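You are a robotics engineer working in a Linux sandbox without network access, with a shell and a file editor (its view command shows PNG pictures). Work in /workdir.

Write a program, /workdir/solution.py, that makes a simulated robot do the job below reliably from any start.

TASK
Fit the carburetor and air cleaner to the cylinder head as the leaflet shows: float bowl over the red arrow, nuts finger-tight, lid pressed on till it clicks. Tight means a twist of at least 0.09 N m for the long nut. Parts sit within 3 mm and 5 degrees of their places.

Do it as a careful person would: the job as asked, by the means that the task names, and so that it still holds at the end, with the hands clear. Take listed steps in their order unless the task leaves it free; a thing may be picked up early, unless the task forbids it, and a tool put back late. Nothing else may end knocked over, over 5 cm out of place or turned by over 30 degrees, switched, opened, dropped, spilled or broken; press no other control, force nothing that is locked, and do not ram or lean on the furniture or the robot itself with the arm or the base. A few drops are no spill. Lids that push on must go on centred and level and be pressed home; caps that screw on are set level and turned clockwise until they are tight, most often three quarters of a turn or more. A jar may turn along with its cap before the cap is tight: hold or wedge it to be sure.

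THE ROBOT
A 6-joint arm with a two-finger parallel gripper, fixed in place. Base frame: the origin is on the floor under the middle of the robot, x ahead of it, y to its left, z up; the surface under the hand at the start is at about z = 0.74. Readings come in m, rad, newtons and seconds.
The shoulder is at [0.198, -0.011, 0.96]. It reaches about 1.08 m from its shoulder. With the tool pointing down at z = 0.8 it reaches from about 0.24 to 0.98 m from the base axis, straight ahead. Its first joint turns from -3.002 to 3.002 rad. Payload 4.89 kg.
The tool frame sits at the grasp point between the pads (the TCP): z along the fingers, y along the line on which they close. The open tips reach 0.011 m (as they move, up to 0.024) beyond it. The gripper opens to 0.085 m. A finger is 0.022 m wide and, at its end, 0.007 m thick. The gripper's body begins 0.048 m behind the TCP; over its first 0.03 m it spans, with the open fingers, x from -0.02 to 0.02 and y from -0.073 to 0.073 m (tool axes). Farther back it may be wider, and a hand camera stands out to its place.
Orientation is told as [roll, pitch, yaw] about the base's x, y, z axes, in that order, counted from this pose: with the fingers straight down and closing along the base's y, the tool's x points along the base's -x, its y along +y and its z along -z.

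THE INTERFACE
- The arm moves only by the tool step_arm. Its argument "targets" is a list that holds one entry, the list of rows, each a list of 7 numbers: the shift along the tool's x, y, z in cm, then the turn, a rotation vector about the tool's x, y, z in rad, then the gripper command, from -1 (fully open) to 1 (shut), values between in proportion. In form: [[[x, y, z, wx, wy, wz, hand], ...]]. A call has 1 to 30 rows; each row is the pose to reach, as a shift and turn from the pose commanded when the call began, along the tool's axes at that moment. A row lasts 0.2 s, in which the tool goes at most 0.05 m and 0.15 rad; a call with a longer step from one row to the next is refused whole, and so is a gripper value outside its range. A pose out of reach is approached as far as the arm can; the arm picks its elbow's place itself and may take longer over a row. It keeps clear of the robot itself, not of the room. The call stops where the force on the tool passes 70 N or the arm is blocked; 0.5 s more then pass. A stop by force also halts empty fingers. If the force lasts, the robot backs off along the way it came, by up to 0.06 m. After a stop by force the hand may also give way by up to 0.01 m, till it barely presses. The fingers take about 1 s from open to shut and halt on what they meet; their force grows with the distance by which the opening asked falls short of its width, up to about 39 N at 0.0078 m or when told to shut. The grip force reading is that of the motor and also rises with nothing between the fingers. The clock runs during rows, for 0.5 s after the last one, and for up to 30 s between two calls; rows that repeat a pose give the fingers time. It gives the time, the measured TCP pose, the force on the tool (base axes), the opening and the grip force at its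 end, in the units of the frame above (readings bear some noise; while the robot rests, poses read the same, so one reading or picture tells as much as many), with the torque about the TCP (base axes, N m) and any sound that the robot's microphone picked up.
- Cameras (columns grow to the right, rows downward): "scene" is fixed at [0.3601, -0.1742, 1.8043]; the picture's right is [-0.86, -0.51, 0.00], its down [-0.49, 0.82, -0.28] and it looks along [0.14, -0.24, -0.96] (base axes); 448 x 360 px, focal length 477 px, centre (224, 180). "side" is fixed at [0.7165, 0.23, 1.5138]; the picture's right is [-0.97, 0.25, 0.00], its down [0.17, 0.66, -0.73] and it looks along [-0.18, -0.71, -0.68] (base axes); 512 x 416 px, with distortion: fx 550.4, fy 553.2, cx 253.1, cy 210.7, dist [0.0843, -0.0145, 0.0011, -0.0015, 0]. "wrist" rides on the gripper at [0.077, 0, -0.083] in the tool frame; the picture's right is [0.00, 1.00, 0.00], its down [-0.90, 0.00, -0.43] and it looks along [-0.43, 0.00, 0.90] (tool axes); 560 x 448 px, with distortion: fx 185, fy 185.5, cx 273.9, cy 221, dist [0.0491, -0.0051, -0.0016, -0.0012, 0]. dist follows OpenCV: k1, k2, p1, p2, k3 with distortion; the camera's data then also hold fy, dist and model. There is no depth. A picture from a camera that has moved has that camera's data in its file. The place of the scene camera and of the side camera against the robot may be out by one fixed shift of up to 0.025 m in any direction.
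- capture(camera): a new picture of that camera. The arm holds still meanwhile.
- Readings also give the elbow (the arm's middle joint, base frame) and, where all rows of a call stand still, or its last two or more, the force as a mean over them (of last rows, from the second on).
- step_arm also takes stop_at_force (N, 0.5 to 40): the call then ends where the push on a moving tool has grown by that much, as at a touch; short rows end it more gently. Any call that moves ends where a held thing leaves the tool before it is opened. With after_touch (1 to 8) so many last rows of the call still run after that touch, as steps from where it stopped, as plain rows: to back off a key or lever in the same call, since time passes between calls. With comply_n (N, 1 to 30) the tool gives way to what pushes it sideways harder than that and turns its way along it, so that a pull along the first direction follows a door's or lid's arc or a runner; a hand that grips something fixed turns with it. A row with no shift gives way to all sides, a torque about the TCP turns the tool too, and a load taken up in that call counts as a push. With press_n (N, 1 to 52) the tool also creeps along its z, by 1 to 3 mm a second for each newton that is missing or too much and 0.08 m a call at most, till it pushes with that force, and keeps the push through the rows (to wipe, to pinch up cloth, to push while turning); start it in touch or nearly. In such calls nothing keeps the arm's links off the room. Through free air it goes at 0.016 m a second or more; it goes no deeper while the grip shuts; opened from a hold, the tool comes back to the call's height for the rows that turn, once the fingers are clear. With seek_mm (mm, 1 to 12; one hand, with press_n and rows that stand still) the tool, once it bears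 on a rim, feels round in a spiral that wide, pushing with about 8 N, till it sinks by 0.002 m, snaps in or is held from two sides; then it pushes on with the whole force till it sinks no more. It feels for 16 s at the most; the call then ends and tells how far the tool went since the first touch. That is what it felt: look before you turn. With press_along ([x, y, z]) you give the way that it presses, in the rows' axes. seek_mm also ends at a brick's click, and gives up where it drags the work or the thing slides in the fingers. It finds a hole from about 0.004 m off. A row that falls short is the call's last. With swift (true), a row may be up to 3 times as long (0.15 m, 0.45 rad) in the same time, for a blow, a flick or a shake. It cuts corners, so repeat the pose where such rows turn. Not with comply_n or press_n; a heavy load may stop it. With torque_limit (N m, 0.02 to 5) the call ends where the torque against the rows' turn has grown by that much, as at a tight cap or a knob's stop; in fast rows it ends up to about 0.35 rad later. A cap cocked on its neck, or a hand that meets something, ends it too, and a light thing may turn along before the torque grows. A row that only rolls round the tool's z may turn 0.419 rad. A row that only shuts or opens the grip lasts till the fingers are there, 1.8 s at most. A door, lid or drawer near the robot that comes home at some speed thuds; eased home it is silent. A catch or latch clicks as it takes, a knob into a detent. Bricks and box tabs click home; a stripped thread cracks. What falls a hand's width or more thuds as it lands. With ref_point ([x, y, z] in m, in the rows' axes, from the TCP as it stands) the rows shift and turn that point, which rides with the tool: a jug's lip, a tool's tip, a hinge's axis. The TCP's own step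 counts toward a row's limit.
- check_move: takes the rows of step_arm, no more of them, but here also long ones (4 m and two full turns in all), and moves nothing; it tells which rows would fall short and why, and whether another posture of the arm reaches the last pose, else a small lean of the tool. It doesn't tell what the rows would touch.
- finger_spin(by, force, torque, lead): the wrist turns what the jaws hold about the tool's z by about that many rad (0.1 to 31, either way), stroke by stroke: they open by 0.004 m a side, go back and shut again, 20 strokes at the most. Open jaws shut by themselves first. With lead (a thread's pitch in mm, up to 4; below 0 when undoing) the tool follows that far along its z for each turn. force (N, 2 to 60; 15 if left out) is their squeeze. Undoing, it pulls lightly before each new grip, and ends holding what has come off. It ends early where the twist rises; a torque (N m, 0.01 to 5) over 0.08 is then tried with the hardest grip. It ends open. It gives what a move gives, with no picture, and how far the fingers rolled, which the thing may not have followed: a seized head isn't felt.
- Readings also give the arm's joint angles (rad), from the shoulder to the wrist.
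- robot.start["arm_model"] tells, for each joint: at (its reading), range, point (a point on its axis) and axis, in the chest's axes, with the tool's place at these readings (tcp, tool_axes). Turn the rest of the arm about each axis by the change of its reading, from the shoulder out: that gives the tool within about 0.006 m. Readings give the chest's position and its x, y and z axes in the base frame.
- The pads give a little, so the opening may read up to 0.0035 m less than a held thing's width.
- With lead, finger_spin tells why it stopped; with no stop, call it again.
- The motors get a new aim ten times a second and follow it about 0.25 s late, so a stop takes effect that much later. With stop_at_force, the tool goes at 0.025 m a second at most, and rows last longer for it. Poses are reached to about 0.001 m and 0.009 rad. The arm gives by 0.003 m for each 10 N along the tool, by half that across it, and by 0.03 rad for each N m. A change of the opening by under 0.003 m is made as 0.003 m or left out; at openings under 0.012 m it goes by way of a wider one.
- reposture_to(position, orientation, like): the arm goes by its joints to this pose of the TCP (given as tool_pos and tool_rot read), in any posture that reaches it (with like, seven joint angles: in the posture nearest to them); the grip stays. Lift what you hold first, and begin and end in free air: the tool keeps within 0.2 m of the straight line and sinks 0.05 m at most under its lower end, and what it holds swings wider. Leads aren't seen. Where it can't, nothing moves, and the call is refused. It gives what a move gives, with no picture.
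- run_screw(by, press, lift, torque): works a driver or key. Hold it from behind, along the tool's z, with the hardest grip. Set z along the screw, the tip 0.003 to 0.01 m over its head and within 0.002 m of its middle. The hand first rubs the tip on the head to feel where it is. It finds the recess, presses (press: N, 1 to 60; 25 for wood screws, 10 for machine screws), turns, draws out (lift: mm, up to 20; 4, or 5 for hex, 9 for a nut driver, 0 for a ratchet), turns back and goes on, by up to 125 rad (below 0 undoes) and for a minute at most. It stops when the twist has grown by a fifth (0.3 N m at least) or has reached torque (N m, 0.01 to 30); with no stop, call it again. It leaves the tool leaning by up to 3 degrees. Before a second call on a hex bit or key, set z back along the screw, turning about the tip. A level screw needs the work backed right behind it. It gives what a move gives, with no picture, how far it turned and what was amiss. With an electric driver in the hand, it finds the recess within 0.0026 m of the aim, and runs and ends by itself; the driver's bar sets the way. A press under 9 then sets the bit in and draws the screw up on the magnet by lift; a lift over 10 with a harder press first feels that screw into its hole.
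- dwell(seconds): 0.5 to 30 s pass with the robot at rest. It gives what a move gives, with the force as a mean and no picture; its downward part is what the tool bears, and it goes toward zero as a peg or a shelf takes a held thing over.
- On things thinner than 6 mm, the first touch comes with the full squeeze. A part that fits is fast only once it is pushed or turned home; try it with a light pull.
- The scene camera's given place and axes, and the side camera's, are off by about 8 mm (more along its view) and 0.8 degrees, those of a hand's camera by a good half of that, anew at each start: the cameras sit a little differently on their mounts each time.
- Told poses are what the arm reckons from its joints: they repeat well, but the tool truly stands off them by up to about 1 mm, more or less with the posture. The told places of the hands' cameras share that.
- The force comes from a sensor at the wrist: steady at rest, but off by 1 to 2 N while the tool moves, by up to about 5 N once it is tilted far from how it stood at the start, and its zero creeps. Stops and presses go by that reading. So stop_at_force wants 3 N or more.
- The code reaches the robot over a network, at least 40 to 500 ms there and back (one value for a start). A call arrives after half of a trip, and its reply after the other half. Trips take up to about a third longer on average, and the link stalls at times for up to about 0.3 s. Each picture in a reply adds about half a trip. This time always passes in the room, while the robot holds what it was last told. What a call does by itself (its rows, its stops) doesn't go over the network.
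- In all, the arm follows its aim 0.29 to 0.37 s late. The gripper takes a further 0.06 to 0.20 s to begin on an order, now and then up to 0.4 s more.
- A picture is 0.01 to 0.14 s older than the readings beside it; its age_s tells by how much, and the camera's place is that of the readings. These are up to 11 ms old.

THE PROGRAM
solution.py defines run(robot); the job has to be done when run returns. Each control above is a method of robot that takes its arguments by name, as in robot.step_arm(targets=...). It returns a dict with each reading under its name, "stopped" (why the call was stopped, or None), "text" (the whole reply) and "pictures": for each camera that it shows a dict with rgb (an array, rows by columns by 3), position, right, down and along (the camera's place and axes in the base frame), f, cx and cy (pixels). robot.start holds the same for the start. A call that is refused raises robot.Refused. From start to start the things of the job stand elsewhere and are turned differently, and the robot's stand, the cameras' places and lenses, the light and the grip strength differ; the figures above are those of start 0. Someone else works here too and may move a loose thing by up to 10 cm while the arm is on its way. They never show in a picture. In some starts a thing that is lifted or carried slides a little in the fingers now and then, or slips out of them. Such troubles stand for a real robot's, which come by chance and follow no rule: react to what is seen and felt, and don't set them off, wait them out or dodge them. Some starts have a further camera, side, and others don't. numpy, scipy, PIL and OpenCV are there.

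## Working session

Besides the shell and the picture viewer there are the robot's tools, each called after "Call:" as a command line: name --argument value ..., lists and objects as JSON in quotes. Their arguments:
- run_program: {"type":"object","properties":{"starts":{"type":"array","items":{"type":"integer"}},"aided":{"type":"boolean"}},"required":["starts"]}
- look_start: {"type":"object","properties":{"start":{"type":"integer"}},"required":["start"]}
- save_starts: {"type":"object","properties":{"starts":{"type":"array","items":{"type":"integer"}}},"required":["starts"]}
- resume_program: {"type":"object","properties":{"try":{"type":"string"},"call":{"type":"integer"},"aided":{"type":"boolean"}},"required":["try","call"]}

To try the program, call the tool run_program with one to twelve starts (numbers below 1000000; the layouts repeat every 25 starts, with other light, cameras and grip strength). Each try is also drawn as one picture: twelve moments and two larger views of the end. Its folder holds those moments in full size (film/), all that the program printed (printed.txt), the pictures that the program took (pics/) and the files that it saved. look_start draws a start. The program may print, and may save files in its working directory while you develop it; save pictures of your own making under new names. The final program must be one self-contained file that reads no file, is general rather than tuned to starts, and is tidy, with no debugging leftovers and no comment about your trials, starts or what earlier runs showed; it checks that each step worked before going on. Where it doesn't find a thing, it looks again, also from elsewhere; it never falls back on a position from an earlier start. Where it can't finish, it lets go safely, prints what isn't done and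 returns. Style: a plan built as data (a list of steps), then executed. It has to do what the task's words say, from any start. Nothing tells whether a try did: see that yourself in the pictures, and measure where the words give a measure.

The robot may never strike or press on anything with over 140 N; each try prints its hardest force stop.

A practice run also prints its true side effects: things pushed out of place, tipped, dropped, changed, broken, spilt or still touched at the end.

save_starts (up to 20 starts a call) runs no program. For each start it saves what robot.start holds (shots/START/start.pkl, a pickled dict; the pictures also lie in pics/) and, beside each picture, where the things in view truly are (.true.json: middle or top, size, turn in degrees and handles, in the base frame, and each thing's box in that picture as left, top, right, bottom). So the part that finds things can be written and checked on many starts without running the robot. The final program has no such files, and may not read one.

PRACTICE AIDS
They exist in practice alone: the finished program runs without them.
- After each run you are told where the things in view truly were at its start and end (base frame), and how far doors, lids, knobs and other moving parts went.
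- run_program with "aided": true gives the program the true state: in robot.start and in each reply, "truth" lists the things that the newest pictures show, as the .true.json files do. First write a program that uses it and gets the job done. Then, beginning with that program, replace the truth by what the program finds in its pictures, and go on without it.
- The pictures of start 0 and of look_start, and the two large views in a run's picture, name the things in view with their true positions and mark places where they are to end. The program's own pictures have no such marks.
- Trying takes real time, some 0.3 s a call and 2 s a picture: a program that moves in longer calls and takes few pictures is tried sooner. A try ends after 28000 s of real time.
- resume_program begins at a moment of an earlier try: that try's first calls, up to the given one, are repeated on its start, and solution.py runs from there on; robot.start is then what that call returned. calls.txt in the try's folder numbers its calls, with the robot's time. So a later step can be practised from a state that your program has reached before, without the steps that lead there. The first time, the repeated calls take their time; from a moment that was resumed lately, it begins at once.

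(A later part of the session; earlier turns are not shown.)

```bash
cd /workdir && cat src/e_arm.py src/f_plan.py; cat dev/dbg.py | head -120
```

```text
# ---------------------------------------------------------------- the arm

SHOULDER = np.array([0.06, 0.0, 0.96])
UPPER_ARM, FOREARM = 0.425, 0.392
FULL_OPENING = 0.085


def posture(tool):
    """The arm at a tool pose: the angles of its first and last joint, and the corners of its wrist from the hand up."""
    wrist = tool.p - 0.242 * tool.R[:, 2]
    swing = bearing(wrist - SHOULDER) - np.arcsin(0.134 / max(np.hypot(*(wrist - SHOULDER)[:2]), 0.135))
    beside = heading(swing + np.pi / 2)
    ahead = unit(np.cross(tool.R[:, 2], beside))
    roll = np.arctan2(np.cross(-ahead, tool.R[:, 0]) @ tool.R[:, 2], -ahead @ tool.R[:, 0])
    return swing, roll, (wrist, wrist - 0.1 * ahead, wrist - 0.1 * ahead - 0.127 * beside)


def arm_balls(tool):
    """Balls (x, y, z, radius) that fill the wrist and the forearm."""
    swing, _, (wrist, corner, forearm_end) = posture(tool)
    span = np.linalg.norm(forearm_end - SHOULDER)
    bend = np.arccos(np.clip((FOREARM ** 2 + span ** 2 - UPPER_ARM ** 2) / (2 * FOREARM * span), -1, 1))
    elbow = forearm_end + turn(heading(swing + np.pi / 2) * bend) @ unit(SHOULDER - forearm_end) * FOREARM
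    joints = np.column_stack([[wrist, (wrist + corner) / 2, corner, (corner + forearm_end) / 2, forearm_end],
                              [0.058, 0.048, 0.058, 0.048, 0.058]])
    return np.vstack([joints, np.linspace([*forearm_end, 0.043], [*elbow, 0.072], 17)])


def reachable(tool, span=0.815):
    swing, roll, (wrist, _, forearm_end) = posture(tool)
    toward_forearm = tool.R[:, 2] @ heading(swing - np.pi / 2)
    return (np.hypot(*(wrist - SHOULDER)[:2]) > 0.21 and 0.24 < np.linalg.norm(forearm_end - SHOULDER) < span
            and abs(swing) < 1.82 and abs(roll) < 2.98 and toward_forearm < 0.78)


class OutOfReach:
    """What lies too near to the shoulder, or too far from it, for the hand."""

    @staticmethod
    def distance(points):
        radius = np.linalg.norm((points - SHOULDER)[..., :2], axis=-1)
        return np.minimum(radius - 0.25, 1.1 - radius)


def strain(tool):
    """A cost for postures near the limits of the arm."""
    _, roll, (_, _, forearm_end) = posture(tool)
    span = np.linalg.norm(forearm_end - SHOULDER)
    return 0.02 * abs(roll) + float(np.interp(span, [0.24, 0.42, 0.78, 0.808, 0.815], [0.36, 0, 0, 0.06, 0.5]))


def lean_and_twist(tool):
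    """Splits the tool's orientation into a turn about the vertical and a lean that follows it."""
    lean = unit(np.cross(-UP, tool.R[:, 2])) * lean_of(tool)
    return lean, bearing((turn(-lean) @ tool.R @ DOWN_AXES)[:, 0])


def way(start, goal, pace):
    """Poses along the straight line, turning the way round that the last joint allows."""
    (lean_a, twist_a), (lean_b, twist_b) = lean_and_twist(start), lean_and_twist(goal)
    (swing_a, roll_a, _), (swing_b, roll_b, _) = posture(start), posture(goal)
    twist = (swing_b - swing_a) - (roll_b - roll_a)
    twist += wrap(twist_b - twist_a - twist)
    angle = abs(twist) + np.linalg.norm(lean_b - lean_a)
    count = int(max(np.linalg.norm(goal.p - start.p) / pace, angle / 0.14) + 0.999) or 1
    return [Pose(start.p + share * (goal.p - start.p),
                 turn(lean_a + share * (lean_b - lean_a)) @ turn_z(twist_a + share * twist) @ DOWN_AXES)
            for share in np.arange(1, count + 1) / count]


def nearest_between(start, goal, point):
    """The pose on the straight way that is nearest to the point."""
    step = start.inverse() @ goal
    share = np.clip(start.inverse()(point) @ step.p / max(step.p @ step.p, 1e-12), 0, 1)
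    return start @ Pose(share * step.p, turn(share * turn_of(step.R)))


class Hand:
    """The robot's controls, in terms of poses in the base frame as the hand camera's data tell it."""

    def __init__(self, robot):
        self.robot = robot
        self.fix = np.zeros(6)
        self.asked = FULL_OPENING
        self.carrying = False
        self.offsets = [np.zeros(3)]        # from the tool's readings to the camera's data
        self.note(robot.start)
        self.mount = Pose(CAMERA_IN_TOOL, self.pose.R.T @ told_place(robot.start["pictures"]["wrist"]).R)

    def note(self, reply):
        self.reply = reply
        axes = Rotation.from_euler("xyz", reply["tool_rot"]).as_matrix() @ DOWN_AXES
        self.aim = self.pose = Pose(reply["tool_pos"] + np.median(self.offsets[-9:], 0), axes)
        self.force = np.array(reply["contact_force"])
        self.opening = reply["grip_width"]
        self.gripping = reply["finger_force"] > 1.5

    def order(self, control, **arguments):
        try:
            self.note(getattr(self.robot, control)(**arguments))
        except self.robot.Refused as refusal:
            raise Trouble(f"the robot refused a move ({refusal})")

    def follow(self, poses, **options):
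        """Runs rows on a straight way.  They count from the pose last commanded, which is followed up as `aim`."""
        start = self.aim
        steps = [start.inverse() @ pose for pose in poses]
        rows = [[*map(float, 100 * step.p), *map(float, turn_of(step.R)), float(1 - 2 * self.asked / FULL_OPENING)]
                for step in steps]
        self.order("step_arm", targets=[rows], **options)
        aim = nearest_between(start, poses[-1], self.pose.p) if self.reply["stopped"] else poses[-1]
        if aim.near(self.pose, 0.003, 0.03):
            error = aim.inverse() @ self.pose
            far = not start.near(aim, 0.02, 0.05)       # in short moves the wrist stays where it is, within its play
            self.aim = aim @ Pose(error.p / 4, turn(far * turn_of(error.R) / 3))

    def move(self, goal, pace=0.03, touch=None):
        """Goes straight to the goal, by `pace` in each row.  Tells whether a touch stopped it."""
        options = {"stop_at_force": touch} if touch else {}
        for _ in range(len(way(self.aim, goal, pace)) // 20 + 3):
            poses = way(self.aim, goal, pace)[:20]
            self.follow(poses + poses[-1:] * (3 if pace > 0.003 else 0), **options)
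            why = self.reply["stopped"] or ""
            if "left the tool" in why:
                if self.carrying:
                    raise Trouble("it slipped in the fingers")
            elif why and touch:
                return True
            elif why:
                raise Trouble("the arm met something")
            elif self.pose.near(goal, 0.003, 0.03):
                return False
        raise Trouble("the arm fell short of a pose")

    def creep(self, goal, touch=4):
        """Nears the goal in short steps, so that a touch stays light.  Tells whether there was one."""
        back, force = self.aim.p - goal.p, self.force
        return any(self.move(goal.shifted(unit(back) * left), 0.0011, touch) or (self.force - force) @ unit(back) > 2.2
                   for left in [*np.arange(np.linalg.norm(back) - 0.002, 0.001, -0.002), 0.0])

    def rise(self, by, straighten=0.0):
        """Goes up, and on the way takes this share of the lean out of the hand."""
        self.move(Pose(self.aim.p + UP * by, turn(-straighten * lean_and_twist(self.aim)[0]) @ self.aim.R), 0.012)

    def grip(self, opening):
        """Opens or shuts the fingers, and waits till they are at rest; on a soft thing that takes long."""
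        self.asked = float(np.clip(opening, 0, FULL_OPENING))
        for rows in (7, 4, 4, 4):
            before = self.opening
            self.follow([self.aim] * rows)
            if min(abs(self.opening - before), abs(self.opening - self.asked)) < 0.0006:
                break

    def look(self):
        picture = self.robot.capture(camera="wrist")["pictures"]["wrist"]
        self.pose = told_place(picture) @ self.mount.inverse()
        self.offsets.append(self.pose.p - self.reply["tool_pos"])
        return View(picture, self.fix, self.pose, self.opening)


# ---------------------------------------------------------------- room to move

def finger_balls(opening):
    """Balls (x, y, z, radius) that fill the fingers, in the tool frame."""
    pad, tip = opening / 2 / MM, tip_reach(opening) / MM
    return MM * np.array([(x, side * (pad + radius), tip - back, radius) for side in (-1, 1)
                          for back, radius in ((3.5, 3.7), (11, 4.2), (20, 5), (31, 7))
                          for x in (radius - 11, 0, 11 - radius)])


def body_balls(opening):
    pad, tip = opening / 2 / MM, tip_reach(opening) / MM
    knuckles = [(x, side * y, z, radius) for side in (-1, 1) for x in (-7, 7)
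                for y, z, radius in ((pad + 11, tip - 46, 12), (pad / 2 + 30, -42, 13), (58, -62, 14), (20, -62, 14))]
    trunk = [(0, 0, z, 40) for z in (-92, -130, -170, -205)]
    collar = [(*37 * heading(angle)[:2], -108, 17) for angle in np.radians(np.arange(120, 241, 30))]
    return MM * np.array(knuckles + trunk + collar + [(82, 0, -94, 21), (55, 0, -110, 20)])


def lowest(balls, tool):
    return (tool(balls[:, :3])[:, 2] - balls[:, 3]).min()


def clearance(tool, opening, blocks, floor, held=None):
    """The least distance of arm, hand and held points from the blocks; of all but the fingers from the floor."""
    arm, body, fingers = arm_balls(tool), body_balls(opening), finger_balls(opening)
    carried = np.zeros((0, 3)) if held is None else tool(held)
    centres = np.vstack([arm[:, :3], tool(body[:, :3]), tool(fingers[:, :3]), carried])
    radii = np.concatenate([arm[:, 3], body[:, 3], fingers[:, 3], np.zeros(len(carried))])
    over_floor = (centres[:, 2] - radii - floor)[:len(arm) + len(body)].min()
    return min([over_floor] + [(piece.distance(centres) - radii).min() for piece in blocks])


def route(start, goal, room):
    """Waypoints up, across and down: the shortest such way that reach and `room(pose)` allow."""
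    def raised(pose, z, pull):
        return Pose(at_height(pose.p, max(z, pose.p[2])) - heading(bearing(pose.p - SHOULDER)) * pull, pose.R)

    def stops(z, pull_out, pull_in):
        return [start, raised(start, z, pull_out), raised(goal, z, pull_in), goal]

    def length(option):
        return np.linalg.norm(np.diff([stop.p for stop in stops(*option)], axis=0), axis=1).sum()

    def spare(a, b):
        """The least room on a leg, beyond a margin that shrinks toward the ends of the route."""
        return min(room(pose) - min(0.025, 0.2 * pose.gap_to(start)[0], 0.2 * pose.gap_to(goal)[0])
                   if reachable(pose) or pose.near(start, 0.01, 0.1) else -1.0 for pose in way(a, b, 0.02))

    way_out = cache(lambda z, pull: spare(start, raised(start, z, pull)))
    way_in = cache(lambda z, pull: spare(raised(goal, z, pull), goal))
    heights, pulls = [0.0] * start.near(goal, 0.05, 0.5) + [0.86, 0.89, 0.92, 0.97, 1.02, 1.08], (0, 0.04, 0.1, 0.2)
    best, best_room = None, -0.008
    for z, pull_out, pull_in in sorted(product(heights, pulls, pulls), key=length):
        if best_room <= 0 and min(way_out(z, pull_out), way_in(z, pull_in)) > best_room:
            _, out, back, _ = stops(z, pull_out, pull_in)
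            least = min(way_out(z, pull_out), way_in(z, pull_in), spare(out, back))
            if least > best_room:
                best, best_room = [out, back, goal], least
    if best is None:
        raise NoWay("there is no clear way for the arm")
    return best


@dataclass
class Grasp:
    tool: Pose                  # in the part's frame
    width: float
    fits: bool
    cost: float
    opening: float
    approach: np.ndarray        # in the part's frame: the side from which the hand comes
    skims: bool = False         # from there the hand feels its way down till the fingertips bear


def grasps(model, floor, far):
    """All ways to hold a part that keep the fingers above `floor`, the plainest first.

    The hand may lean about the line on which it closes; for a far part, that line may slope as well.
    """
    leans, slopes = (np.arange(-60, 61, 2.5), np.arange(-25, 26, 2.5)) if far else (np.arange(-60, 61, 7.5), [0])
    found = []
    for pinch, side, lean, slope in product(model.pinches, (-1, 1), np.radians(leans), np.radians(slopes)):
        deepest = MM * pinch.floor if pinch.skims else max(MM * pinch.floor, floor)
        if deepest > MM * (pinch.floor + 2) or lean > np.radians(pinch.steepest) or (slope and pinch.skims):
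            continue
        yaw = np.radians(pinch.across) + side * np.pi / 2
        axes = turn(heading(yaw) * slope) @ tool_axes(yaw, lean)
        width = MM * pinch.width / np.cos(slope)
        touch = MM * np.array(pinch.touch) - UP * width / 2 * abs(np.sin(slope))
        cover = min(MM * pinch.touch[2] - deepest, 0.006 if slope else 1)
        if slope and touch[2] - cover - (width / 2 + 0.012) * abs(np.sin(slope)) < floor:
            continue
        sine, cosine = abs(np.sin(lean)), np.cos(lean)
        inward = min(0.011, cover / (2 * sine + 1e-9))
        on_pad = [np.sign(lean) * (0.011 - inward), 0, tip_reach(width) - (cover - inward * sine) / cosine]
        tool = Pose(touch - axes @ on_pad + UP * 0.0025 * pinch.skims, axes)
        cost = pinch.cost + lean ** 2 + 0.1 * (lean > 0) + 3 * abs(slope) + 0.5 * bool(slope)
        found += [Grasp(tool, width, pinch.fits and not slope, cost + extra, width + play, UP, pinch.skims)
                  for play, extra in ((0.014, 0), (0.008, 0.05), (0.005, 0.3))]
    return sorted(found, key=lambda grasp: grasp.cost)


def stances(model, held, width):
    """Ways to stand a held part on the bench that leave room for the hand, the most upright first."""
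    lean = lean_of(held.inverse())
    for tilt in np.arange(max(0, lean - 1.3), lean + 0.01, 0.12):
        stance = model.resting(turn(unit(np.cross(UP, held.R[2])) * tilt))
        stance = stance.shifted(UP * max(0, 0.0005 - lowest(finger_balls(width + 0.011), stance @ held.inverse())))
        if lowest(body_balls(width + 0.011), stance @ held.inverse()) > 0.012:
            yield stance


def rescues(model, pose, floor):
    """All ways to pick up a part however it lies, first those by which it can be set down most upright."""
    found = []
    for (axis, width, middle), side, lean in product(model.handles, (-1, 1), np.radians(np.arange(-64, 65, 8))):
        across, width = side * pose.R @ axis, MM * width
        yaw, slope = bearing(across) - np.pi / 2, np.arcsin(np.clip(across[2], -1, 1))
        roll = turn(heading(yaw) * slope)
        axes = pose.R.T @ roll @ tool_axes(yaw, lean)
        for (depth, aside), play in product(product((0.012, 0.008, 0.005, 0.002), (0, -0.007, 0.007)), (0.016, 0.008)):
            tool = Pose(MM * np.array(middle) - axes @ [aside, 0, tip_reach(width) - depth], axes)
            fingers, body = finger_balls(width + 0.004), body_balls(width + play)
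            if (lowest(finger_balls(width + play), pose @ tool) > floor and lowest(body, pose @ tool) > floor + 0.006
                    and all((solid.distance(tool(balls[:, :3])) > balls[:, 3] - 0.001).all()
                            for solid in model.edges.solids for balls in (fingers, body))):
                tilt = next((stance.tilt for stance in stances(model, tool.inverse(), width)), np.pi)
                cost = (1.5 * tilt + 0.3 * lean ** 2 + 0.8 * abs(slope) + 30 * (0.012 - depth) + 20 * (0.016 - play)
                        + 10 * abs(aside) + 4 * np.linalg.norm(MM * np.array(middle) - model.centre))
                found.append(Grasp(tool, width, False, cost, width + play, roll[:, 2] @ pose.R))
    return sorted(found, key=lambda grasp: grasp.cost)


def fingertips_on(point, opening):
    """Tool poses that have the lowest edge of the fingertips on this point, the most upright first."""
    for lean, yaw in product((0, -0.3, -0.6, -0.9), np.arange(12) * np.pi / 6):
        axes = tool_axes(bearing(point - SHOULDER) + yaw, lean)
        yield Pose(point - axes @ [0.011 * np.sign(lean), 0, tip_reach(opening)], axes)


def viewpoints(point, distance, swing, slant):
    """Tool poses from which the hand camera has the point in clear view, the nearest to the wish first."""
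    sight = turn(Y * -np.interp(distance, [0.09, 0.13], [0, 0.25])) @ Z
    leans = sorted((0, 0.2, 0.4, 0.6), key=lambda lean: abs(lean - slant))
    for farther, lean, share in product((0, 0.05, 0.1, 0.18), leans, (1, 0.7, 0.4, 0)):
        axes = tool_axes(bearing(point - SHOULDER) + share * swing, lean)
        yield Pose(point - axes @ (CAMERA_IN_TOOL + (distance + farther) * sight), axes)




# ---- dev logging
import pickle,time as _t
np.set_printoptions(precision=3,suppress=True,linewidth=200,legacy='1.25')
_L=open('dbg.txt','w'); _S={'n':0,'job':None,'pics':[],'truth':[],'holds':{}}
def dbg(*a): print(f"[{_S['job'].hand.reply['time_s']:.0f}s p{_S['n']}]",*a,file=_L,flush=True)
def mm(p): return '('+' '.join(f'{x*1000:.1f}' for x in p)+')'
def pp(p): return 'None' if p is None else mm(p.p)+' rv('+' '.join(f'{x:.3f}' for x in turn_of(p.R))+')'
def _wrap(cls,name,after):
    f=getattr(cls,name) if cls else globals()[name]
    def g(*a,**k):
        try: r=f(*a,**k)
        except Trouble as e:
            if not getattr(e,'told',0): dbg('!! TROUBLE',name,e); e.told=1
            raise
        after(r,*a,**k); return r
    setattr(cls,name,g) if cls else globals().__setitem__(name,g)
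class _Rob:
    def __init__(s,r): s.r=r
    def __getattr__(s,k): return getattr(s.r,k)
    def capture(s,**k):
        r=s.r.capture(**k); _S['truth']=r.get('truth') or []; return r
def _init(r,j,robot): _S['job']=j; j.hand.robot=_Rob(robot)
_wrap(Job,'__init__',_init)
def _true(name,near):
    c=[t for t in _S['truth'] if t['name']==name]
    return min(c,key=lambda t:np.linalg.norm(np.array(t['centre'])-near)) if c else None
def _tr(name,near):
    t=_true(name,near); return '' if not t else f"TRUE ({' '.join(f'{x*1000:.0f}' for x in t['centre'])}) y{t['yaw']:.0f} t{t['tilt']}"
def _look(v,h):
    _S['n']+=1; j=_S['job']
    _S['pics'].append((h.pose.p,h.pose.R,h.opening,_S['truth']))
    pickle.dump(dict(pics=_S['pics'],fix=h.fix,z=j.z,bench=j.bench,head=j.head and (j.head.p,j.head.R),holds=_S['holds']),open('dbg.pkl','wb'))
_wrap(Hand,'look',_look)
def _note(r,h,reply):
    if _S['job'] and (reply.get('stopped') or 'heard' in reply['text'] or 'rolled' in reply['text']):
        hd=_S['job'].hold; j=_S['job']
        at=mm((j.head.inverse()@h.pose@hd.pose@(NUT_LYING if hd.step.model is NUT else Pose.flat((0,0,0),0))).p) if hd else mm(h.pose.p)
        dbg('    reply:',(reply.get('stopped') or '').replace('the force on the tool changed by as much','touch')[:44],reply.get('heard',''),reply.get('fingers rolled',''),at,reply['contact_force'],h.opening)
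_wrap(Hand,'note',_note)
_wrap(Hand,'grip',lambda r,h,o:dbg('   grip',round(o,4),'->',h.opening,h.reply['finger_force'],h.reply['contact_force']))
def _keep(name):
    def f(r,*a,**k): _S[name]=r
    _wrap(None,name,f)
_keep('sighting'); _keep('best_fit')
_fit=fit
def fit(*a,**k):
    r=_fit(*a,**k); _S.setdefault('fits',[]).append(r[1]); return r
_wrap(Job,'still_there',lambda r,j,s,*a:dbg('   there' if r else '   NOT THERE',pp(_S['sighting'].pose),f"{_S['sighting'].like:.2f}",'' if r else _tr(s.model.name,j.places[s].p)))
_wrap(Job,'survey',lambda r,j:dbg('SURVEY',j.hand.fix*1000,f'{j.z:.4f}',pp(j.head),f"{_S['sighting'].like:.2f}",len(j.fixed),'missing',[s.model.name for s in PLAN if s not in j.places]))
_wrap(Job,'way_out',lambda r,j,s,*a:dbg('  way out',pp(r[0]),pp(r[1])))
_wrap(Job,'drag',lambda r,j,s:dbg('  dragged',pp(j.places[s]),mm(j.hand.pose.p)))
_wrap(Job,'grasp_for',lambda r,j,s,p:dbg('  NO GRASP') if r is None else dbg('  choose',(r.fits,round(r.cost,2),round(r.width,4),'lean',round(lean_of(j.places[s]@r.tool),2)),*([] if j.places[s].tilt<.08 else ['RESCUE',mm(r.tool.p),'slope',round((j.places[s]@r.tool).R[2,1],2)])))
_wrap(Job,'free_place',lambda r,j,s,h:dbg('  free place',pp(r)))
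_mh=Job.measure_hold
def _measure(j):
    _S['fits']=[]
    try: return _mh(j)
    finally:
        h=j.hold; t=_true(h.step.model.name,j.hand.pose.p); d=h.pads.shifted(-UP*(tip_reach(h.grasp.width)-.004))
        _S['holds'][_S['n']]=(h.step.model.name,h.pose.p,h.pose.R)
        dbg('   hold',mm(d.p[[0,2]]),f"{turn_of(d.R)[1]:.3f} share {_S['fits'][0]:.2f} {max(_S['fits']):.2f} n={len(h.outline.point)}"+(f" TWIST {np.degrees(turn_of(d.R)).round(1)}" if np.abs(turn_of(d.R)[[0,2]]).max()>.02 else ""),
            '' if not t else f"TRUE {mm((j.hand.pose@h.pose).inverse()(np.array(t['centre'])))} tilt {t['tilt']}")
Job.measure_hold=_measure
def _rel(j,s): return pp(j.head.inverse()@j.places[s]@(NUT_LYING if s.model is NUT else Pose.flat((0,0,0),0)))
_wrap(Job,'seated',lambda r,j,s,*a:dbg('  SEATED' if r else '  NOT SEATED',s.model.name,_rel(j,s),f"{_S['best_fit'][1]:.2f}",_tr(s.model.name,j.places[s].p)))
_lg=Job.let_go
def _let(j):
    s=j.hold.step; _lg(j); dbg('  let go',_rel(j,s),'base',j.base and mm((j.head.inverse()@j.base).p))
Job.let_go=_let
for _n in ('take','set_on','set_down','find','travel','tighten','press','carry_out','finish','look_round','look_at'): _wrap(Job,_n,lambda *a,**k:None)
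_cr=Hand.creep
def _creep(h,goal,*a,**k):
    _S['forces']=[h.force[2]]; r=_cr(h,goal,*a,**k); f=_S.pop('forces'); j=_S['job']; hd=j.hold
    at=mm((j.head.inverse()@h.pose@hd.pose@(NUT_LYING if hd.step.model is NUT else ORIGIN)).p) if hd else mm(h.pose.p-goal.p)
    dbg('    creep','TOUCH' if r else 'free',at,' '.join(f'{x-f[0]:.1f}' for x in f[1:])); return r
Hand.creep=_creep
_wrap(Hand,'move',lambda r,h,*a,**k:_S.get('forces',[]).append(h.force[2]))
_mv=Hand.move
def _move(h,goal,*a,**k):
    try: return _mv(h,goal,*a,**k)
    except Trouble as e:
        if 'short' in str(e):
            dbg('   short: at',pp(h.pose),'goal',pp(goal),'gap',h.pose.gap_to(goal),'q',h.reply['joint angles'],'post',posture(goal)[:2],np.linalg.norm(posture(goal)[2][2]-SHOULDER))
            st=h.pose.inverse()@goal
            dbg('   ',h.robot.check_move(targets=[[[*map(float,100*st.p),*map(float,turn_of(st.R)),-1.0]]])['text'][:400])
        raise
Hand.move=_move
_sp=Job.sight
_sg=sighting
def sighting(*a):
    s=_sg(*a); _S.setdefault('all',[]).append(s); return s
def eul(p): return '['+' '.join(f'{x:.0f}' for x in np.degrees(Rotation.from_matrix(p.R).as_euler('xyz')))+']'
def _sight(j,step,v,*a,**k):
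    _S['all']=[]; t=_t.process_time(); R=_sp(j,step,v,*a,**k); r=R[0]; m=step.model
    o=max((e for e in _S['all'] if not any(e.pose.near(r.pose@q,.2,.5) for q in [ORIGIN,HALF_TURN][:1+m.symmetric])),key=lambda e:e.weight,default=None)
    if j.foreign is not None or r.like<0.4: dbg('spot',m.name,len(v),'FALLEN'*(step in j.fallen),mm(r.pose.p),eul(r.pose),f'{r.like:.2f} w{r.weight:.1f}',f'/{o.weight:.1f}' if o else '',f'{_t.process_time()-t:.0f}s',_tr(m.name,r.pose.p))
    return R
Job.sight=_sight
_rc=Job.recover
def _recover(j,s,t):
    dbg('  recover',s.model.name,'held' if j.hold else '',mm(j.hand.pose.p)); _rc(j,s,t)
Job.recover=_recover
_run=run
def run(robot):
    import traceback
    try: _run(robot)
    except Exception as e: dbg('CRASH',traceback.format_exc()); print('CRASH',repr(e))
```

```bash
cd /workdir && cat src/b_view.py src/d_find.py
```

```text
# ---------------------------------------------------------------- pictures

def hand_blocks(opening):
    """Corners of convex blocks that cover what the hand camera sees of the hand (tool frame)."""
    tip, pad = tip_reach(opening) / MM, opening / 2 / MM
    sections = [[(11, pad, pad + 7.5, tip), (11, pad, pad + 14, tip - 38)],
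                [(18, pad + 1, pad + 12, tip - 42), (19.5, 6, 22, -62)],
                [(14, pad + 6, pad + 24, tip - 44), (12, 45, 72, -75)],
                [(18, 0, 30, -50), (38, 0, 42, -85)]]
    for side in (-1, 1):
        for block in sections:
            yield MM * np.array([(x, side * y, z) for half, inner, outer, z in block
                                 for x in (-half, half) for y in (inner, outer)])


def told_place(picture):
    left, _, right = np.linalg.svd(np.column_stack([picture[key] for key in ("right", "down", "along")]))
    return Pose(np.array(picture["position"], float), left @ right)


class View:
    """A picture with its camera.  `fix` is the camera's true offset from its told place."""

    def __init__(self, picture, fix=np.zeros(6), tool=None, opening=0.085):
        self.rgb = np.asarray(picture["rgb"])
        self.log = np.log(self.rgb.astype(np.float32) + 12)
        self.soft = cv2.GaussianBlur(np.sqrt(self.rgb.astype(np.float32) + 12) / 8, (0, 0), 0.6)
        self.told = told_place(picture)
        self.focal = np.array([picture["f"], picture.get("fy", picture["f"])])
        self.centre = np.array([picture["cx"], picture["cy"]]) - 0.5
        self.lens = np.array(picture.get("dist", np.zeros(5)), float)
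        self.tool, self.opening = tool, opening
        self.correct(fix)

    def correct(self, fix):
        self.camera = self.told @ Pose(fix[:3], turn(fix[3:6]))
        self.free = np.zeros(self.rgb.shape[:2], np.uint8)
        self.free[3:-3, 3:-3] = 1
        if self.tool is not None:
            for block in hand_blocks(self.opening):
                share = np.linspace(0, 1, 8)[:, None, None, None]
                edges = (block[:, None] * share + block[None] * (1 - share)).reshape(-1, 3)
                hull = cv2.convexHull(np.round(self.project(self.tool(edges))).astype(np.int32))
                cv2.fillConvexPoly(self.free, hull, 0)
            self.free = cv2.erode(self.free, np.ones((5, 5)))

    def bend(self, x, y):
        k1, k2, p1, p2, k3 = self.lens
        r2 = np.minimum(x * x + y * y, 5)
        gain = 1 + r2 * (k1 + r2 * (k2 + r2 * k3))
        return np.stack([x * gain + 2 * p1 * x * y + p2 * (r2 + 2 * x * x),
                         y * gain + p1 * (r2 + 2 * y * y) + 2 * p2 * x * y], -1)

    def project(self, points):
        local = (np.asarray(points) - self.camera.p) @ self.camera.R
        depth = np.maximum(local[..., 2], 1e-3)
        x, y = np.clip(local[..., 0] / depth, -9, 9), np.clip(local[..., 1] / depth, -9, 9)
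        return self.bend(x, y) * self.focal + self.centre

    def rays(self, pixels):
        target = (np.asarray(pixels, float) - self.centre) / self.focal
        guess = target.copy()
        for _ in range(12):
            guess += target - self.bend(guess[..., 0], guess[..., 1])
        return np.concatenate([guess, np.ones_like(guess[..., :1])], -1)

    @staticmethod
    def sample(image, pixels):
        shape = pixels.shape[:-1] + image.shape[2:]
        if not pixels.size:
            return np.zeros(shape)
        grid = pixels.astype(np.float32).reshape(len(pixels), -1, 2)
        return cv2.remap(image, grid[..., 0], grid[..., 1], cv2.INTER_LINEAR).reshape(shape)

    def sees(self, pixels):
        return self.sample(self.free, pixels) > 0


class Sheet:
    """A level grid of points, on which pictures are laid out as if seen from straight above."""

    def __init__(self, middle, half_x, half_y, step, yaw=0.0):
        self.frame, self.step = Pose.flat(at_height(middle, 0), yaw), step
        self.half = np.array([round(half_x / step), round(half_y / step)])
        self.cells = np.stack(np.meshgrid(*[np.arange(2 * n + 1) for n in self.half]), -1)

    def point(self, cells, z):
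        flat = (np.asarray(cells) - self.half) * self.step
        return self.frame(np.concatenate([flat, np.full_like(flat[..., :1], z)], -1))

    def cell(self, points):
        cells = np.round(self.frame.inverse()(points)[..., :2] / self.step).astype(np.int32) + self.half
        return np.clip(cells, 0, 2 * self.half)

    def lay(self, view, z):
        """The picture's log colours on the plane at height z, and how sharply each cell is seen."""
        points = self.point(self.cells, z)
        pixels = view.project(points)
        seen = cv2.erode(view.sees(pixels).astype(np.uint8), np.ones((5, 5)))
        drop = max(view.camera.p[2] - z, 0.0)
        sharpness = view.focal[0] * MM * drop / np.sum((points - view.camera.p) ** 2, -1)
        return view.sample(view.log, pixels), (seen * sharpness).astype(np.float32)


class Region:
    """A part of the bench, marked on a sheet."""

    def __init__(self, sheet, marks):
        inward, outward = (cv2.distanceTransform(np.uint8(mask), cv2.DIST_L2, 5) for mask in (marks, ~marks))
        self.sheet, self.gaps = sheet, (outward - inward) * sheet.step

    def distance(self, points):
        cells = self.sheet.cell(points)
        return self.gaps[cells[..., 1], cells[..., 0]]


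def grain_matches(views, sheet, z, levels):
    """Points of the bench's grain followed from each picture into each other one."""
    laid = []
    for view in views:
        colours, sharpness = sheet.lay(view, z)
        grey = colours.mean(-1)
        grain = cv2.GaussianBlur(grey, (0, 0), 1.0) - cv2.GaussianBlur(grey, (0, 0), 6.0)
        usable = cv2.erode((sharpness > 0.25).astype(np.uint8), np.ones((25, 25)))
        laid.append((np.clip(128 + 600 * grain, 0, 255).astype(np.uint8), usable))
    for i, (first, mask_i) in enumerate(laid):
        for j, (second, mask_j) in enumerate(laid[:i]):
            start = cv2.goodFeaturesToTrack(first, 120, 0.002, 20, mask=mask_i & mask_j, blockSize=9)
            if start is None:
                continue
            track = dict(winSize=(25, 25), maxLevel=levels)
            end, there, misfit = cv2.calcOpticalFlowPyrLK(first, second, start, None, **track)
            back, home, _ = cv2.calcOpticalFlowPyrLK(second, first, end, None, **track)
            good = ((there & home > 0) & (misfit < 14) & (np.linalg.norm(back - start, axis=2) < 0.5)).ravel()
            if good.sum() > 3:
                rays = [views[k].camera.inverse()(sheet.point(cells[good, 0], z))
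                        for k, cells in ((i, start), (j, end))]
                yield views[i], rays[0], views[j], rays[1]
                yield views[j], rays[1], views[i], rays[0]


def calibrate(views, middle):
    """The hand camera's offset and the bench's height that make all pictures of the bench agree."""
    sheet = Sheet(middle, 0.24, 0.24, 0.001)
    state = np.r_[np.zeros(6), BENCH_Z]
    for levels, scales in ((3, (3.0, 1.0, 0.3)), (0, (0.3,)), (0, (0.2,))):
        matches = list(grain_matches(views, sheet, state[6], levels))
        if sum(len(match[1]) for match in matches) < 200:
            raise Trouble("the hand camera could not be calibrated")

        def misfit(x):
            offset = Pose(x[:3], turn(x[3:6]))
            errors = [x[:3] / 0.02, x[3:6] / 0.05, [(x[6] - BENCH_Z) / 0.01]]
            for one, rays, other, seen in matches:
                camera = one.told @ offset
                rays = rays @ camera.R.T
                local = (other.told @ offset).inverse()(camera.p + rays * (x[6] - camera.p[2]) / rays[:, 2:])
                errors.append(((local / local[:, 2:] - seen / seen[:, 2:])[:, :2] * other.focal).ravel())
            return np.concatenate(errors)

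        for scale in scales:
            state = least_squares(misfit, state, loss="cauchy", f_scale=scale, x_scale=MM).x
        for view in views:
            view.correct(state[:6])
    return state[:6], state[6]


# ---------------------------------------------------------------- finding and fitting

# How far a guess may be off, along and about x, y and z.
LYING = np.array([0.01, 0.01, 0.0005, 0.002, 0.002, 0.2])
TUMBLED = np.array([0.01, 0.01, 0.0005, 0.002, 0.002, 0.01])
RAISED = np.array([0.01, 0.01, 0.002, 0.01, 0.01, 0.2])
LOOSE = np.array([0.01, 0.01, 0.008, 0.15, 0.15, 0.2])
STACKED = np.array([0.002, 0.002, 0.001, 0.03, 0.03, 0.05])
LEVEL = np.array([0.002, 0.002, 0.0005, 0.002, 0.002, 0.05])
GRIPPED = np.array([0.002, 0.002, 0.0001, 0.001, 0.001, 0.02])
SLIDING = np.array([0.001, 0.0001, 0.001, 0.001, 0.02, 0.005])
SWINGING = np.array([0.001, 0.0001, 0.001, 0.02, 0.06, 0.08])

# How far from the model's edges, in pixels, each round of a fit looks.
NEAR = (4, 3, 2, 1.5, 1.5)
FAR = (12, 12, 8, 6, 4, 3, 2, 1.5)

# Where further fits of a thing that may lie in any way begin, from its middle.
NUDGES = [Pose(0.005 * way[:3], turn(0.14 * way[3:])) for way in (*np.eye(6)[2:5], *-np.eye(6)[2:5])]

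# Where fits of a held thing begin, in the tool's axes.
SLIDES = [Pose.flat(MM * np.array([x, 0, z]), 0) for x, z in product((0, -3, 3, -6, 6, -9, 9), (0, 3, 6, 9))]
SWINGS = [Pose(slide.p, turn(swing)) for slide in SLIDES[::2]
          for swing in (*np.outer((-0.15, 0.15, -0.3, 0.3), Y), Z * -0.1, Z * 0.1)]


def tint(log_colours):
    red, green, blue = np.moveaxis(log_colours, -1, 0)
    return np.stack([(red + green + blue) / 3, red - green, blue - green], -1)


def bench_colour(views, middle, z):
    sheet = Sheet(middle, 0.2, 0.3, 0.004, bearing(middle))
    laid = [sheet.lay(view, z) for view in views]
    return np.median(np.concatenate([tint(colours[sharp > 0]) for colours, sharp in laid]), 0)


def not_bench(views, sheet, z, bench):
    """Marks the cells of the sheet at which most pictures show another colour than the bench's."""
    laid = [sheet.lay(view, z) for view in views]
    return sum(sharpness ** 2 * (np.any(np.abs(tint(colours) - bench) > (0.55, 0.16, 0.16), -1) - 0.6)
               for colours, sharpness in laid) > 0


def colours_at(points, views, bench):
    """The median tint of each point that is in view."""
    seen = np.full((len(views), len(points), 3), np.nan)
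    for row, view in zip(seen, views):
        pixels = view.project(points)
        row[view.sees(pixels)] = (tint(view.sample(view.log, pixels)) - bench)[view.sees(pixels)]
    return np.nanmedian(seen[:, np.isfinite(seen[..., 0]).any(0)], 0) if np.isfinite(seen).any() else seen[0, :0]


def colour_match(model, pose, views, bench):
    """From 0 to 1: how well the pictures show the model's colours on what faces up at this pose."""
    marks, hues = {}, {}
    for surface in model.patches:
        points = surface.points[surface.normals @ pose.R[2] > 0.6]
        points = points[~model.edges.hidden(points, pose.R[2])]
        seen = colours_at(pose(points), views, bench)
        if len(seen) > 2:
            middle, spread = COLOURS[surface.colour]
            off_hue = np.median(seen, 0)[1:] - hues.setdefault(surface.colour, np.median(seen, 0)[1:])
            marks.setdefault(surface.colour, []).extend(
                1 / (1 + np.sum(((seen - middle) / spread) ** 4, 1) + (np.linalg.norm(off_hue) / 0.1) ** 4))
    return float(np.prod([np.mean(mark) for mark in marks.values()]) ** (1 / len(marks))) if marks else 0.0


def edge_field(views, sheet, z):
    """Edge directions (as doubled angles) on the plane at height z, averaged over the pictures."""
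    total, weight = 0.0, 0.0
    for view in views:
        colours, sharpness = sheet.lay(view, z)
        colours = cv2.GaussianBlur(tint(colours) * np.float32([1, 1.5, 1.5]), (0, 0), 0.7)
        slope = cv2.Sobel(colours, -1, 1, 0, scale=1 / 8) + 1j * cv2.Sobel(colours, -1, 0, 1, scale=1 / 8)
        total = total + sharpness ** 2 * np.sum(slope ** 2, -1) / (np.sum(np.abs(slope) ** 2, -1) + 0.04 ** 2)
        weight = weight + sharpness ** 2
    return total / (weight + 0.02)


def peaks(score, count, apart):
    """The cells (column, row) of the highest local maxima."""
    rows, columns = np.nonzero((score >= cv2.dilate(score, np.ones((apart, apart)))) & (score > 0))
    order = np.argsort(-score[rows, columns])[:count]
    return np.column_stack([columns[order], rows[order]])


def layers(model, lie):
    """The level edges that show from above when the model lies so, in the fullest bands of height."""
    up = lie.R[2]
    points, along, _ = model.edges.seen_from(10 * up)
    keep = np.abs(along @ up) < 0.7
    for aside in (*lie.R[:2], *-lie.R[:2]):
        keep &= ~model.edges.hidden(points, unit(up + 0.4 * aside), 0.0015)
    points, along = lie(points[keep]), along[keep] @ lie.R.T
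    found, total = [], len(points)
    while len(found) < 4 and len(points) > 0.12 * total:
        near = np.abs(points[:, 2] - points[:, 2:]) < 0.004
        band = near[near.sum(1).argmax()]
        found.append((points[band], np.arctan2(along[band, 1], along[band, 0])))
        points, along = points[~band], along[~band]
    return found


def search(model, lie, views, sheet, bench, avoid=(), supports=()):
    """The poses on the sheet at which the model, at the height and tilt of `lie`, is most like the pictures.

    They keep out of all that is in `avoid`, and near to one of the `supports`, if any are given.
    """
    bands = layers(model, lie)
    total = sum(len(points) for points, _ in bands)
    span = max(np.linalg.norm(points[:, :2], axis=1).max() for points, _ in bands) / sheet.step
    half = int(span) + 2
    fields = [edge_field(views, sheet, points[:, 2].mean()) for points, _ in bands]
    planes = [[cv2.GaussianBlur(part.astype(np.float32), (0, 0), 0.7) for part in (field.real, field.imag)]
              for field in fields]
    sweep = np.pi if model.symmetric and abs(lie.R[2, 2]) > 0.999 else 2 * np.pi
    best, best_angle = np.zeros((2,) + fields[0].shape, np.float32)
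    for angle in np.linspace(0, sweep, int(sweep * span / 1.8) + 1, endpoint=False):
        score = 0
        for (points, directions), pair in zip(bands, planes):
            cells = np.round(points @ turn_z(angle).T / sheet.step).astype(int) + half
            for plane, wave in zip(pair, (np.cos, np.sin)):
                kernel = np.zeros((2 * half + 1, 2 * half + 1), np.float32)
                np.add.at(kernel, (cells[:, 1], cells[:, 0]), -wave(2 * (directions + angle)) / total)
                score = score + cv2.filter2D(plane, -1, kernel, borderType=cv2.BORDER_CONSTANT)
        best_angle[score > best] = angle
        best = np.maximum(best, score)
    cells, floor = peaks(best, 2000, 9), lie(model.corners)[:, 2].min()
    if avoid:
        cells = cells[gap(avoid, sheet.point(cells, floor + 0.006)) > 0]
    if supports:
        cells = cells[gap(supports, sheet.point(cells, floor)) < span * sheet.step]
    found = []
    for (column, row), flip in product(cells[:24], (0.0, np.pi)[:2 - model.symmetric]):
        pose = Pose.flat(sheet.point([column, row], 0), sheet.frame.yaw + best_angle[row, column] + flip) @ lie
        found.append((float(best[row, column]) * (0.1 + 0.9 * colour_match(model, pose, views, bench)), pose))
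    return sorted(found, key=lambda entry: -entry[0])[:4]


def nearest_edges(edges, pose, view, reach):
    """For each edge point in view: where the picture shows an edge within `reach` pixels, and how clearly."""
    points, along, outward = edges.seen_from(pose.inverse()(view.camera.p))
    pixels = view.project(pose(points))
    across = unit(view.project(pose(points + along * 1e-4)) - pixels)[:, ::-1] * [1, -1]
    across *= np.where(np.sum(across * (view.project(pose(points + outward * 1e-4)) - pixels), 1) < 0, -1, 1)[:, None]
    offsets = np.arange(-reach - 1, reach + 1.01, 0.5)
    path = pixels[:, None] + across[:, None] * offsets[:, None]
    sideways = across[:, None, ::-1] * [0.7, -0.7]
    profile = sum(view.sample(view.soft, path + k * sideways) for k in (-1, 0, 1)) / 3
    slope = np.linalg.norm(profile[:, 2:] - profile[:, :-2], axis=2)
    before, here, after = slope[:, :-2], slope[:, 1:-1], slope[:, 2:]
    merit = here / (here + 0.1) * ((here >= before) & (here > after)) / (1 + (offsets[2:-2] / reach) ** 2)
    pick = np.arange(len(points)), merit.argmax(1)
    bow = np.minimum(before[pick] - 2 * here[pick] + after[pick], -1e-6)
    shift = offsets[2:-2][pick[1]] + np.clip(0.25 * (before[pick] - after[pick]) / bow, -0.25, 0.25)
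    clarity = (merit[pick] > 0) * here[pick] ** 2 / (here[pick] ** 2 + 0.04 ** 2)
    shown = view.sees(pixels)
    return points[shown], (pixels + across * shift[:, None])[shown], across[shown], clarity[shown]


def fit(edges, guess, views, slack, axes=np.eye(3), reaches=NEAR):
    """Lays the edges on the pictures.  Gives the pose, and the share of the edges that the pictures show there."""
    def posed(x):
        return Pose(guess.p + axes @ x[:3], turn(axes @ x[3:6]) @ guess.R)

    slack = np.r_[slack, 0.3]           # the last unknown is how much blur widens the thing, in pixels
    state, share = np.zeros(7), 0.0
    for reach in reaches:
        found = [(view, *nearest_edges(edges, posed(state), view, reach)) for view in views]
        clarity = np.concatenate([entry[4] for entry in found])
        if len(clarity) < 20:
            return guess, 0.0

        def errors(x):
            pose = posed(x)
            return np.concatenate([np.sum((view.project(pose(points)) - pixels) * across, 1) + x[6]
                                   for view, points, pixels, across, _ in found])

        for _ in range(3):
            error = errors(state)
            slopes = np.column_stack([errors(state + nudge) - error for nudge in 1e-5 * np.eye(7)]) / 1e-5 * slack
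            weight = clarity / (1 + (error / (reach * (0.3 if reach <= 4 else 0.6))) ** 2) ** 2
            state += slack * np.linalg.solve(slopes.T @ (slopes * weight[:, None]) + np.eye(7),
                                             -slopes.T @ (error * weight) - state / slack)
        share = float(np.mean(clarity * (np.abs(errors(state)) < 0.8)))
    return posed(state), share


@dataclass
class Sighting:
    pose: Pose
    like: float                 # from 0 to 1: how much the pictures look like the model there
    weight: float               # grows with the edges that this explains, too


def sighting(model, guess, views, bench, slack, reaches=NEAR):
    pose, share = fit(model.edges, guess, views, slack, reaches=reaches)
    like = share * np.sqrt(colour_match(model, pose, views, bench))
    shown = sum(len(model.edges.seen_from(pose.inverse()(view.camera.p))[0]) for view in views)
    return Sighting(pose, like, like * np.sqrt(shown))


def nut_likeness(pose, views, bench, known):
    """Glints blur a nut's edges, and any busy pattern has some like them; so it must stand out from an even ground.

    Ground that lies behind the `known` blocks does not count.
    """
    ground = at_height(pose(NUT.centre), pose(NUT.corners)[:, 2].min())
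    around = ground + [radius * heading(angle) for radius, angle in product((0.019, 0.023), np.arange(36) * np.pi / 18)]
    shares, evens = [], []
    for view in views:
        points, pixels, across, clarity = nearest_edges(NUT.edges, pose, view, 2.5)
        sight_lines = around + unit(view.camera.p - around) * np.arange(0.005, 0.08, 0.006)[:, None, None]
        colours = colours_at(around[gap(known, sight_lines).min(0) > 0.0015], [view], bench)
        if len(points) > 4 and len(colours) > 9:
            blur = max(0.8, 0.7 * MM * view.focal[0] / view.camera.inverse()(pose.p)[2])
            shares.append(np.mean(clarity * (np.abs(np.sum((view.project(pose(points)) - pixels) * across, 1)) < blur)))
            evens.append(np.mean(np.all(np.abs(colours - np.median(colours, 0)) < (0.35, 0.06, 0.06), 1)))
    return np.mean(shares) * np.mean(evens) * np.sqrt(colour_match(NUT, pose, views, bench)) if shares else 0.0


def by_place(model, sightings):
    """Groups sightings that overlap, each group by weight; the likeliest group first."""
    size, places = np.linalg.norm(model.bulk[0].half), []
    for seen in sorted(sightings, key=lambda seen: -seen.weight):
        middle = seen.pose(model.centre)
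        near = [place for place in places if np.linalg.norm(place[0].pose(model.centre) - middle) < size]
        if near:
            near[0].append(seen)
        else:
            places.append([seen])
    return sorted(places, key=lambda place: -place[0].like * place[0].weight)


def spot(model, lies, views, sheet, bench, slack, avoid=(), supports=(), slanted=()):
    """Sightings of the model on the sheet, in about one of these lies: the best one at each place, the likeliest first.

    Slanted views only help to judge.
    """
    guesses = [entry for lie in lies for entry in search(model, lie, views, sheet, bench, avoid, supports)]
    guesses = [pose for _, pose in sorted(guesses, key=lambda entry: -entry[0])[:min(3 + len(lies), 40)]]
    floors = np.array([lie(model.corners)[:, 2].min() for lie in lies])
    alikes = [ORIGIN] + [alike for alike in model.alikes if slack is LOOSE or alike.tilt < 0.1]
    nudges = NUDGES if slack is LOOSE else []
    found = []
    for count in (3, 1, 0):
        for guess, reaches in product(guesses, (NEAR, FAR) if slack is LOOSE else (NEAR,)):
            seen = sighting(model, guess, [*views, *slanted], bench, slack, reaches)
            afloat = np.abs(floors - seen.pose(model.corners)[:, 2].min()).min()
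            trespass = sum(np.mean(piece.distance(seen.pose(model.edges.point)) < -0.003) for piece in avoid)
            trust = np.interp(afloat, [0.002, 0.008], [1, 0.75]) * np.interp(trespass, [0.02, 0.1], [1, 0.6])
            like = nut_likeness(seen.pose, views, bench, supports) if model is NUT else seen.like
            found.append(Sighting(seen.pose, trust * like, trust * seen.weight))
        places = by_place(model, found)
        leaders = [seen.pose for place, share in zip(places, (count, count // 2)) for seen in place[:share]]
        guesses = [pose @ alike for pose, alike in product(leaders, alikes)]
        for pose, nudge in product(leaders, nudges):
            middle = ORIGIN.shifted(pose(model.centre))
            guesses.append(middle @ nudge @ middle.inverse() @ pose)
    return [place[0] for place in places] or [Sighting(ORIGIN, 0.0, 0.0)]


def traced(edges, pose, view, frame):
    """The edges just where this picture shows them, told in `frame`."""
    points, pixels, across, clarity = nearest_edges(edges, pose, view, 2)
    depth = view.camera.inverse()(pose(points))[:, 2:]
    here, along, outward = ((frame.inverse() @ view.camera)(view.rays(pixels + step) * depth)[clarity > 0.3]
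                            for step in (0, across[:, ::-1] * [1, -1], across))
    return Edges.of(here / MM, unit(along - here), unit(outward - here))


def best_fit(edges, guess, offsets, views, slack, margin, axes=np.eye(3)):
    """The best of the fits that begin at these offsets from the guess.  One that ends far off must win by `margin`."""
    fits = [fit(edges, guess @ offset, views, slack, axes) for offset in offsets]
    return max(fits, key=lambda entry: entry[1] - margin * (not entry[0].near(guess, 0.002, 1.0)))


def followed(edges, before, view):
    """The pose of a held thing that may have slid or swung in the fingers, and the share of its edges shown there."""
    pose, share = fit(edges, before, [view], SLIDING, before.R)
    if share < 0.6:
        pose, share = best_fit(edges, before, SLIDES, [view], SLIDING, 0.2, before.R)
    swung = fit(edges, pose, [view], SWINGING, before.R)
    pose, share = swung if swung[1] > share + 0.09 else (pose, share)
    if share < 0.45:
        swung = best_fit(edges, before, SWINGS, [view], SWINGING, 0.0, before.R)
        pose, share = swung if swung[1] > share + 0.15 else (pose, share)
    return pose, share


def stayed(edges, before, view):
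    """The same for a thing too small and shiny to be followed: its share is zero if it has slid."""
    middle = edges.point.mean(0)
    sight, shares = unit(before(middle) - view.camera.p), {True: 0.0, False: 0.0}
    for slide in SLIDES:
        pose, share = fit(edges, before @ slide, [view], SLIDING, before.R)
        same = bool(np.linalg.norm(np.cross(pose(middle) - before(middle), sight)) < 0.0015)
        shares[same] = max(shares[same], share)
    return before, shares[True] * (shares[False] < shares[True] + 0.1)


def bright_specks(views, sheet, z):
    """Small bright grey spots on an even ground, such as a nut makes from afar, the clearest first."""
    laid = [sheet.lay(view, z) for view in views]
    weight = sum(sharpness ** 2 for _, sharpness in laid)
    shine = sum(tint(colours) @ np.float32([0.5, -1.2, 1.0]) * sharpness ** 2 for colours, sharpness in laid)
    shine = cv2.GaussianBlur(shine / (weight + 1e-6), (0, 0), 1.6)
    ring = cv2.circle(np.zeros((25, 25), np.uint8), (12, 12), 9, 1, 2)
    high, low = cv2.dilate(shine, ring), cv2.erode(shine, ring)
    return sheet.point(peaks((shine - high) / (0.5 + high - low) * weight / (weight + 0.05), 30, 9), z)
```

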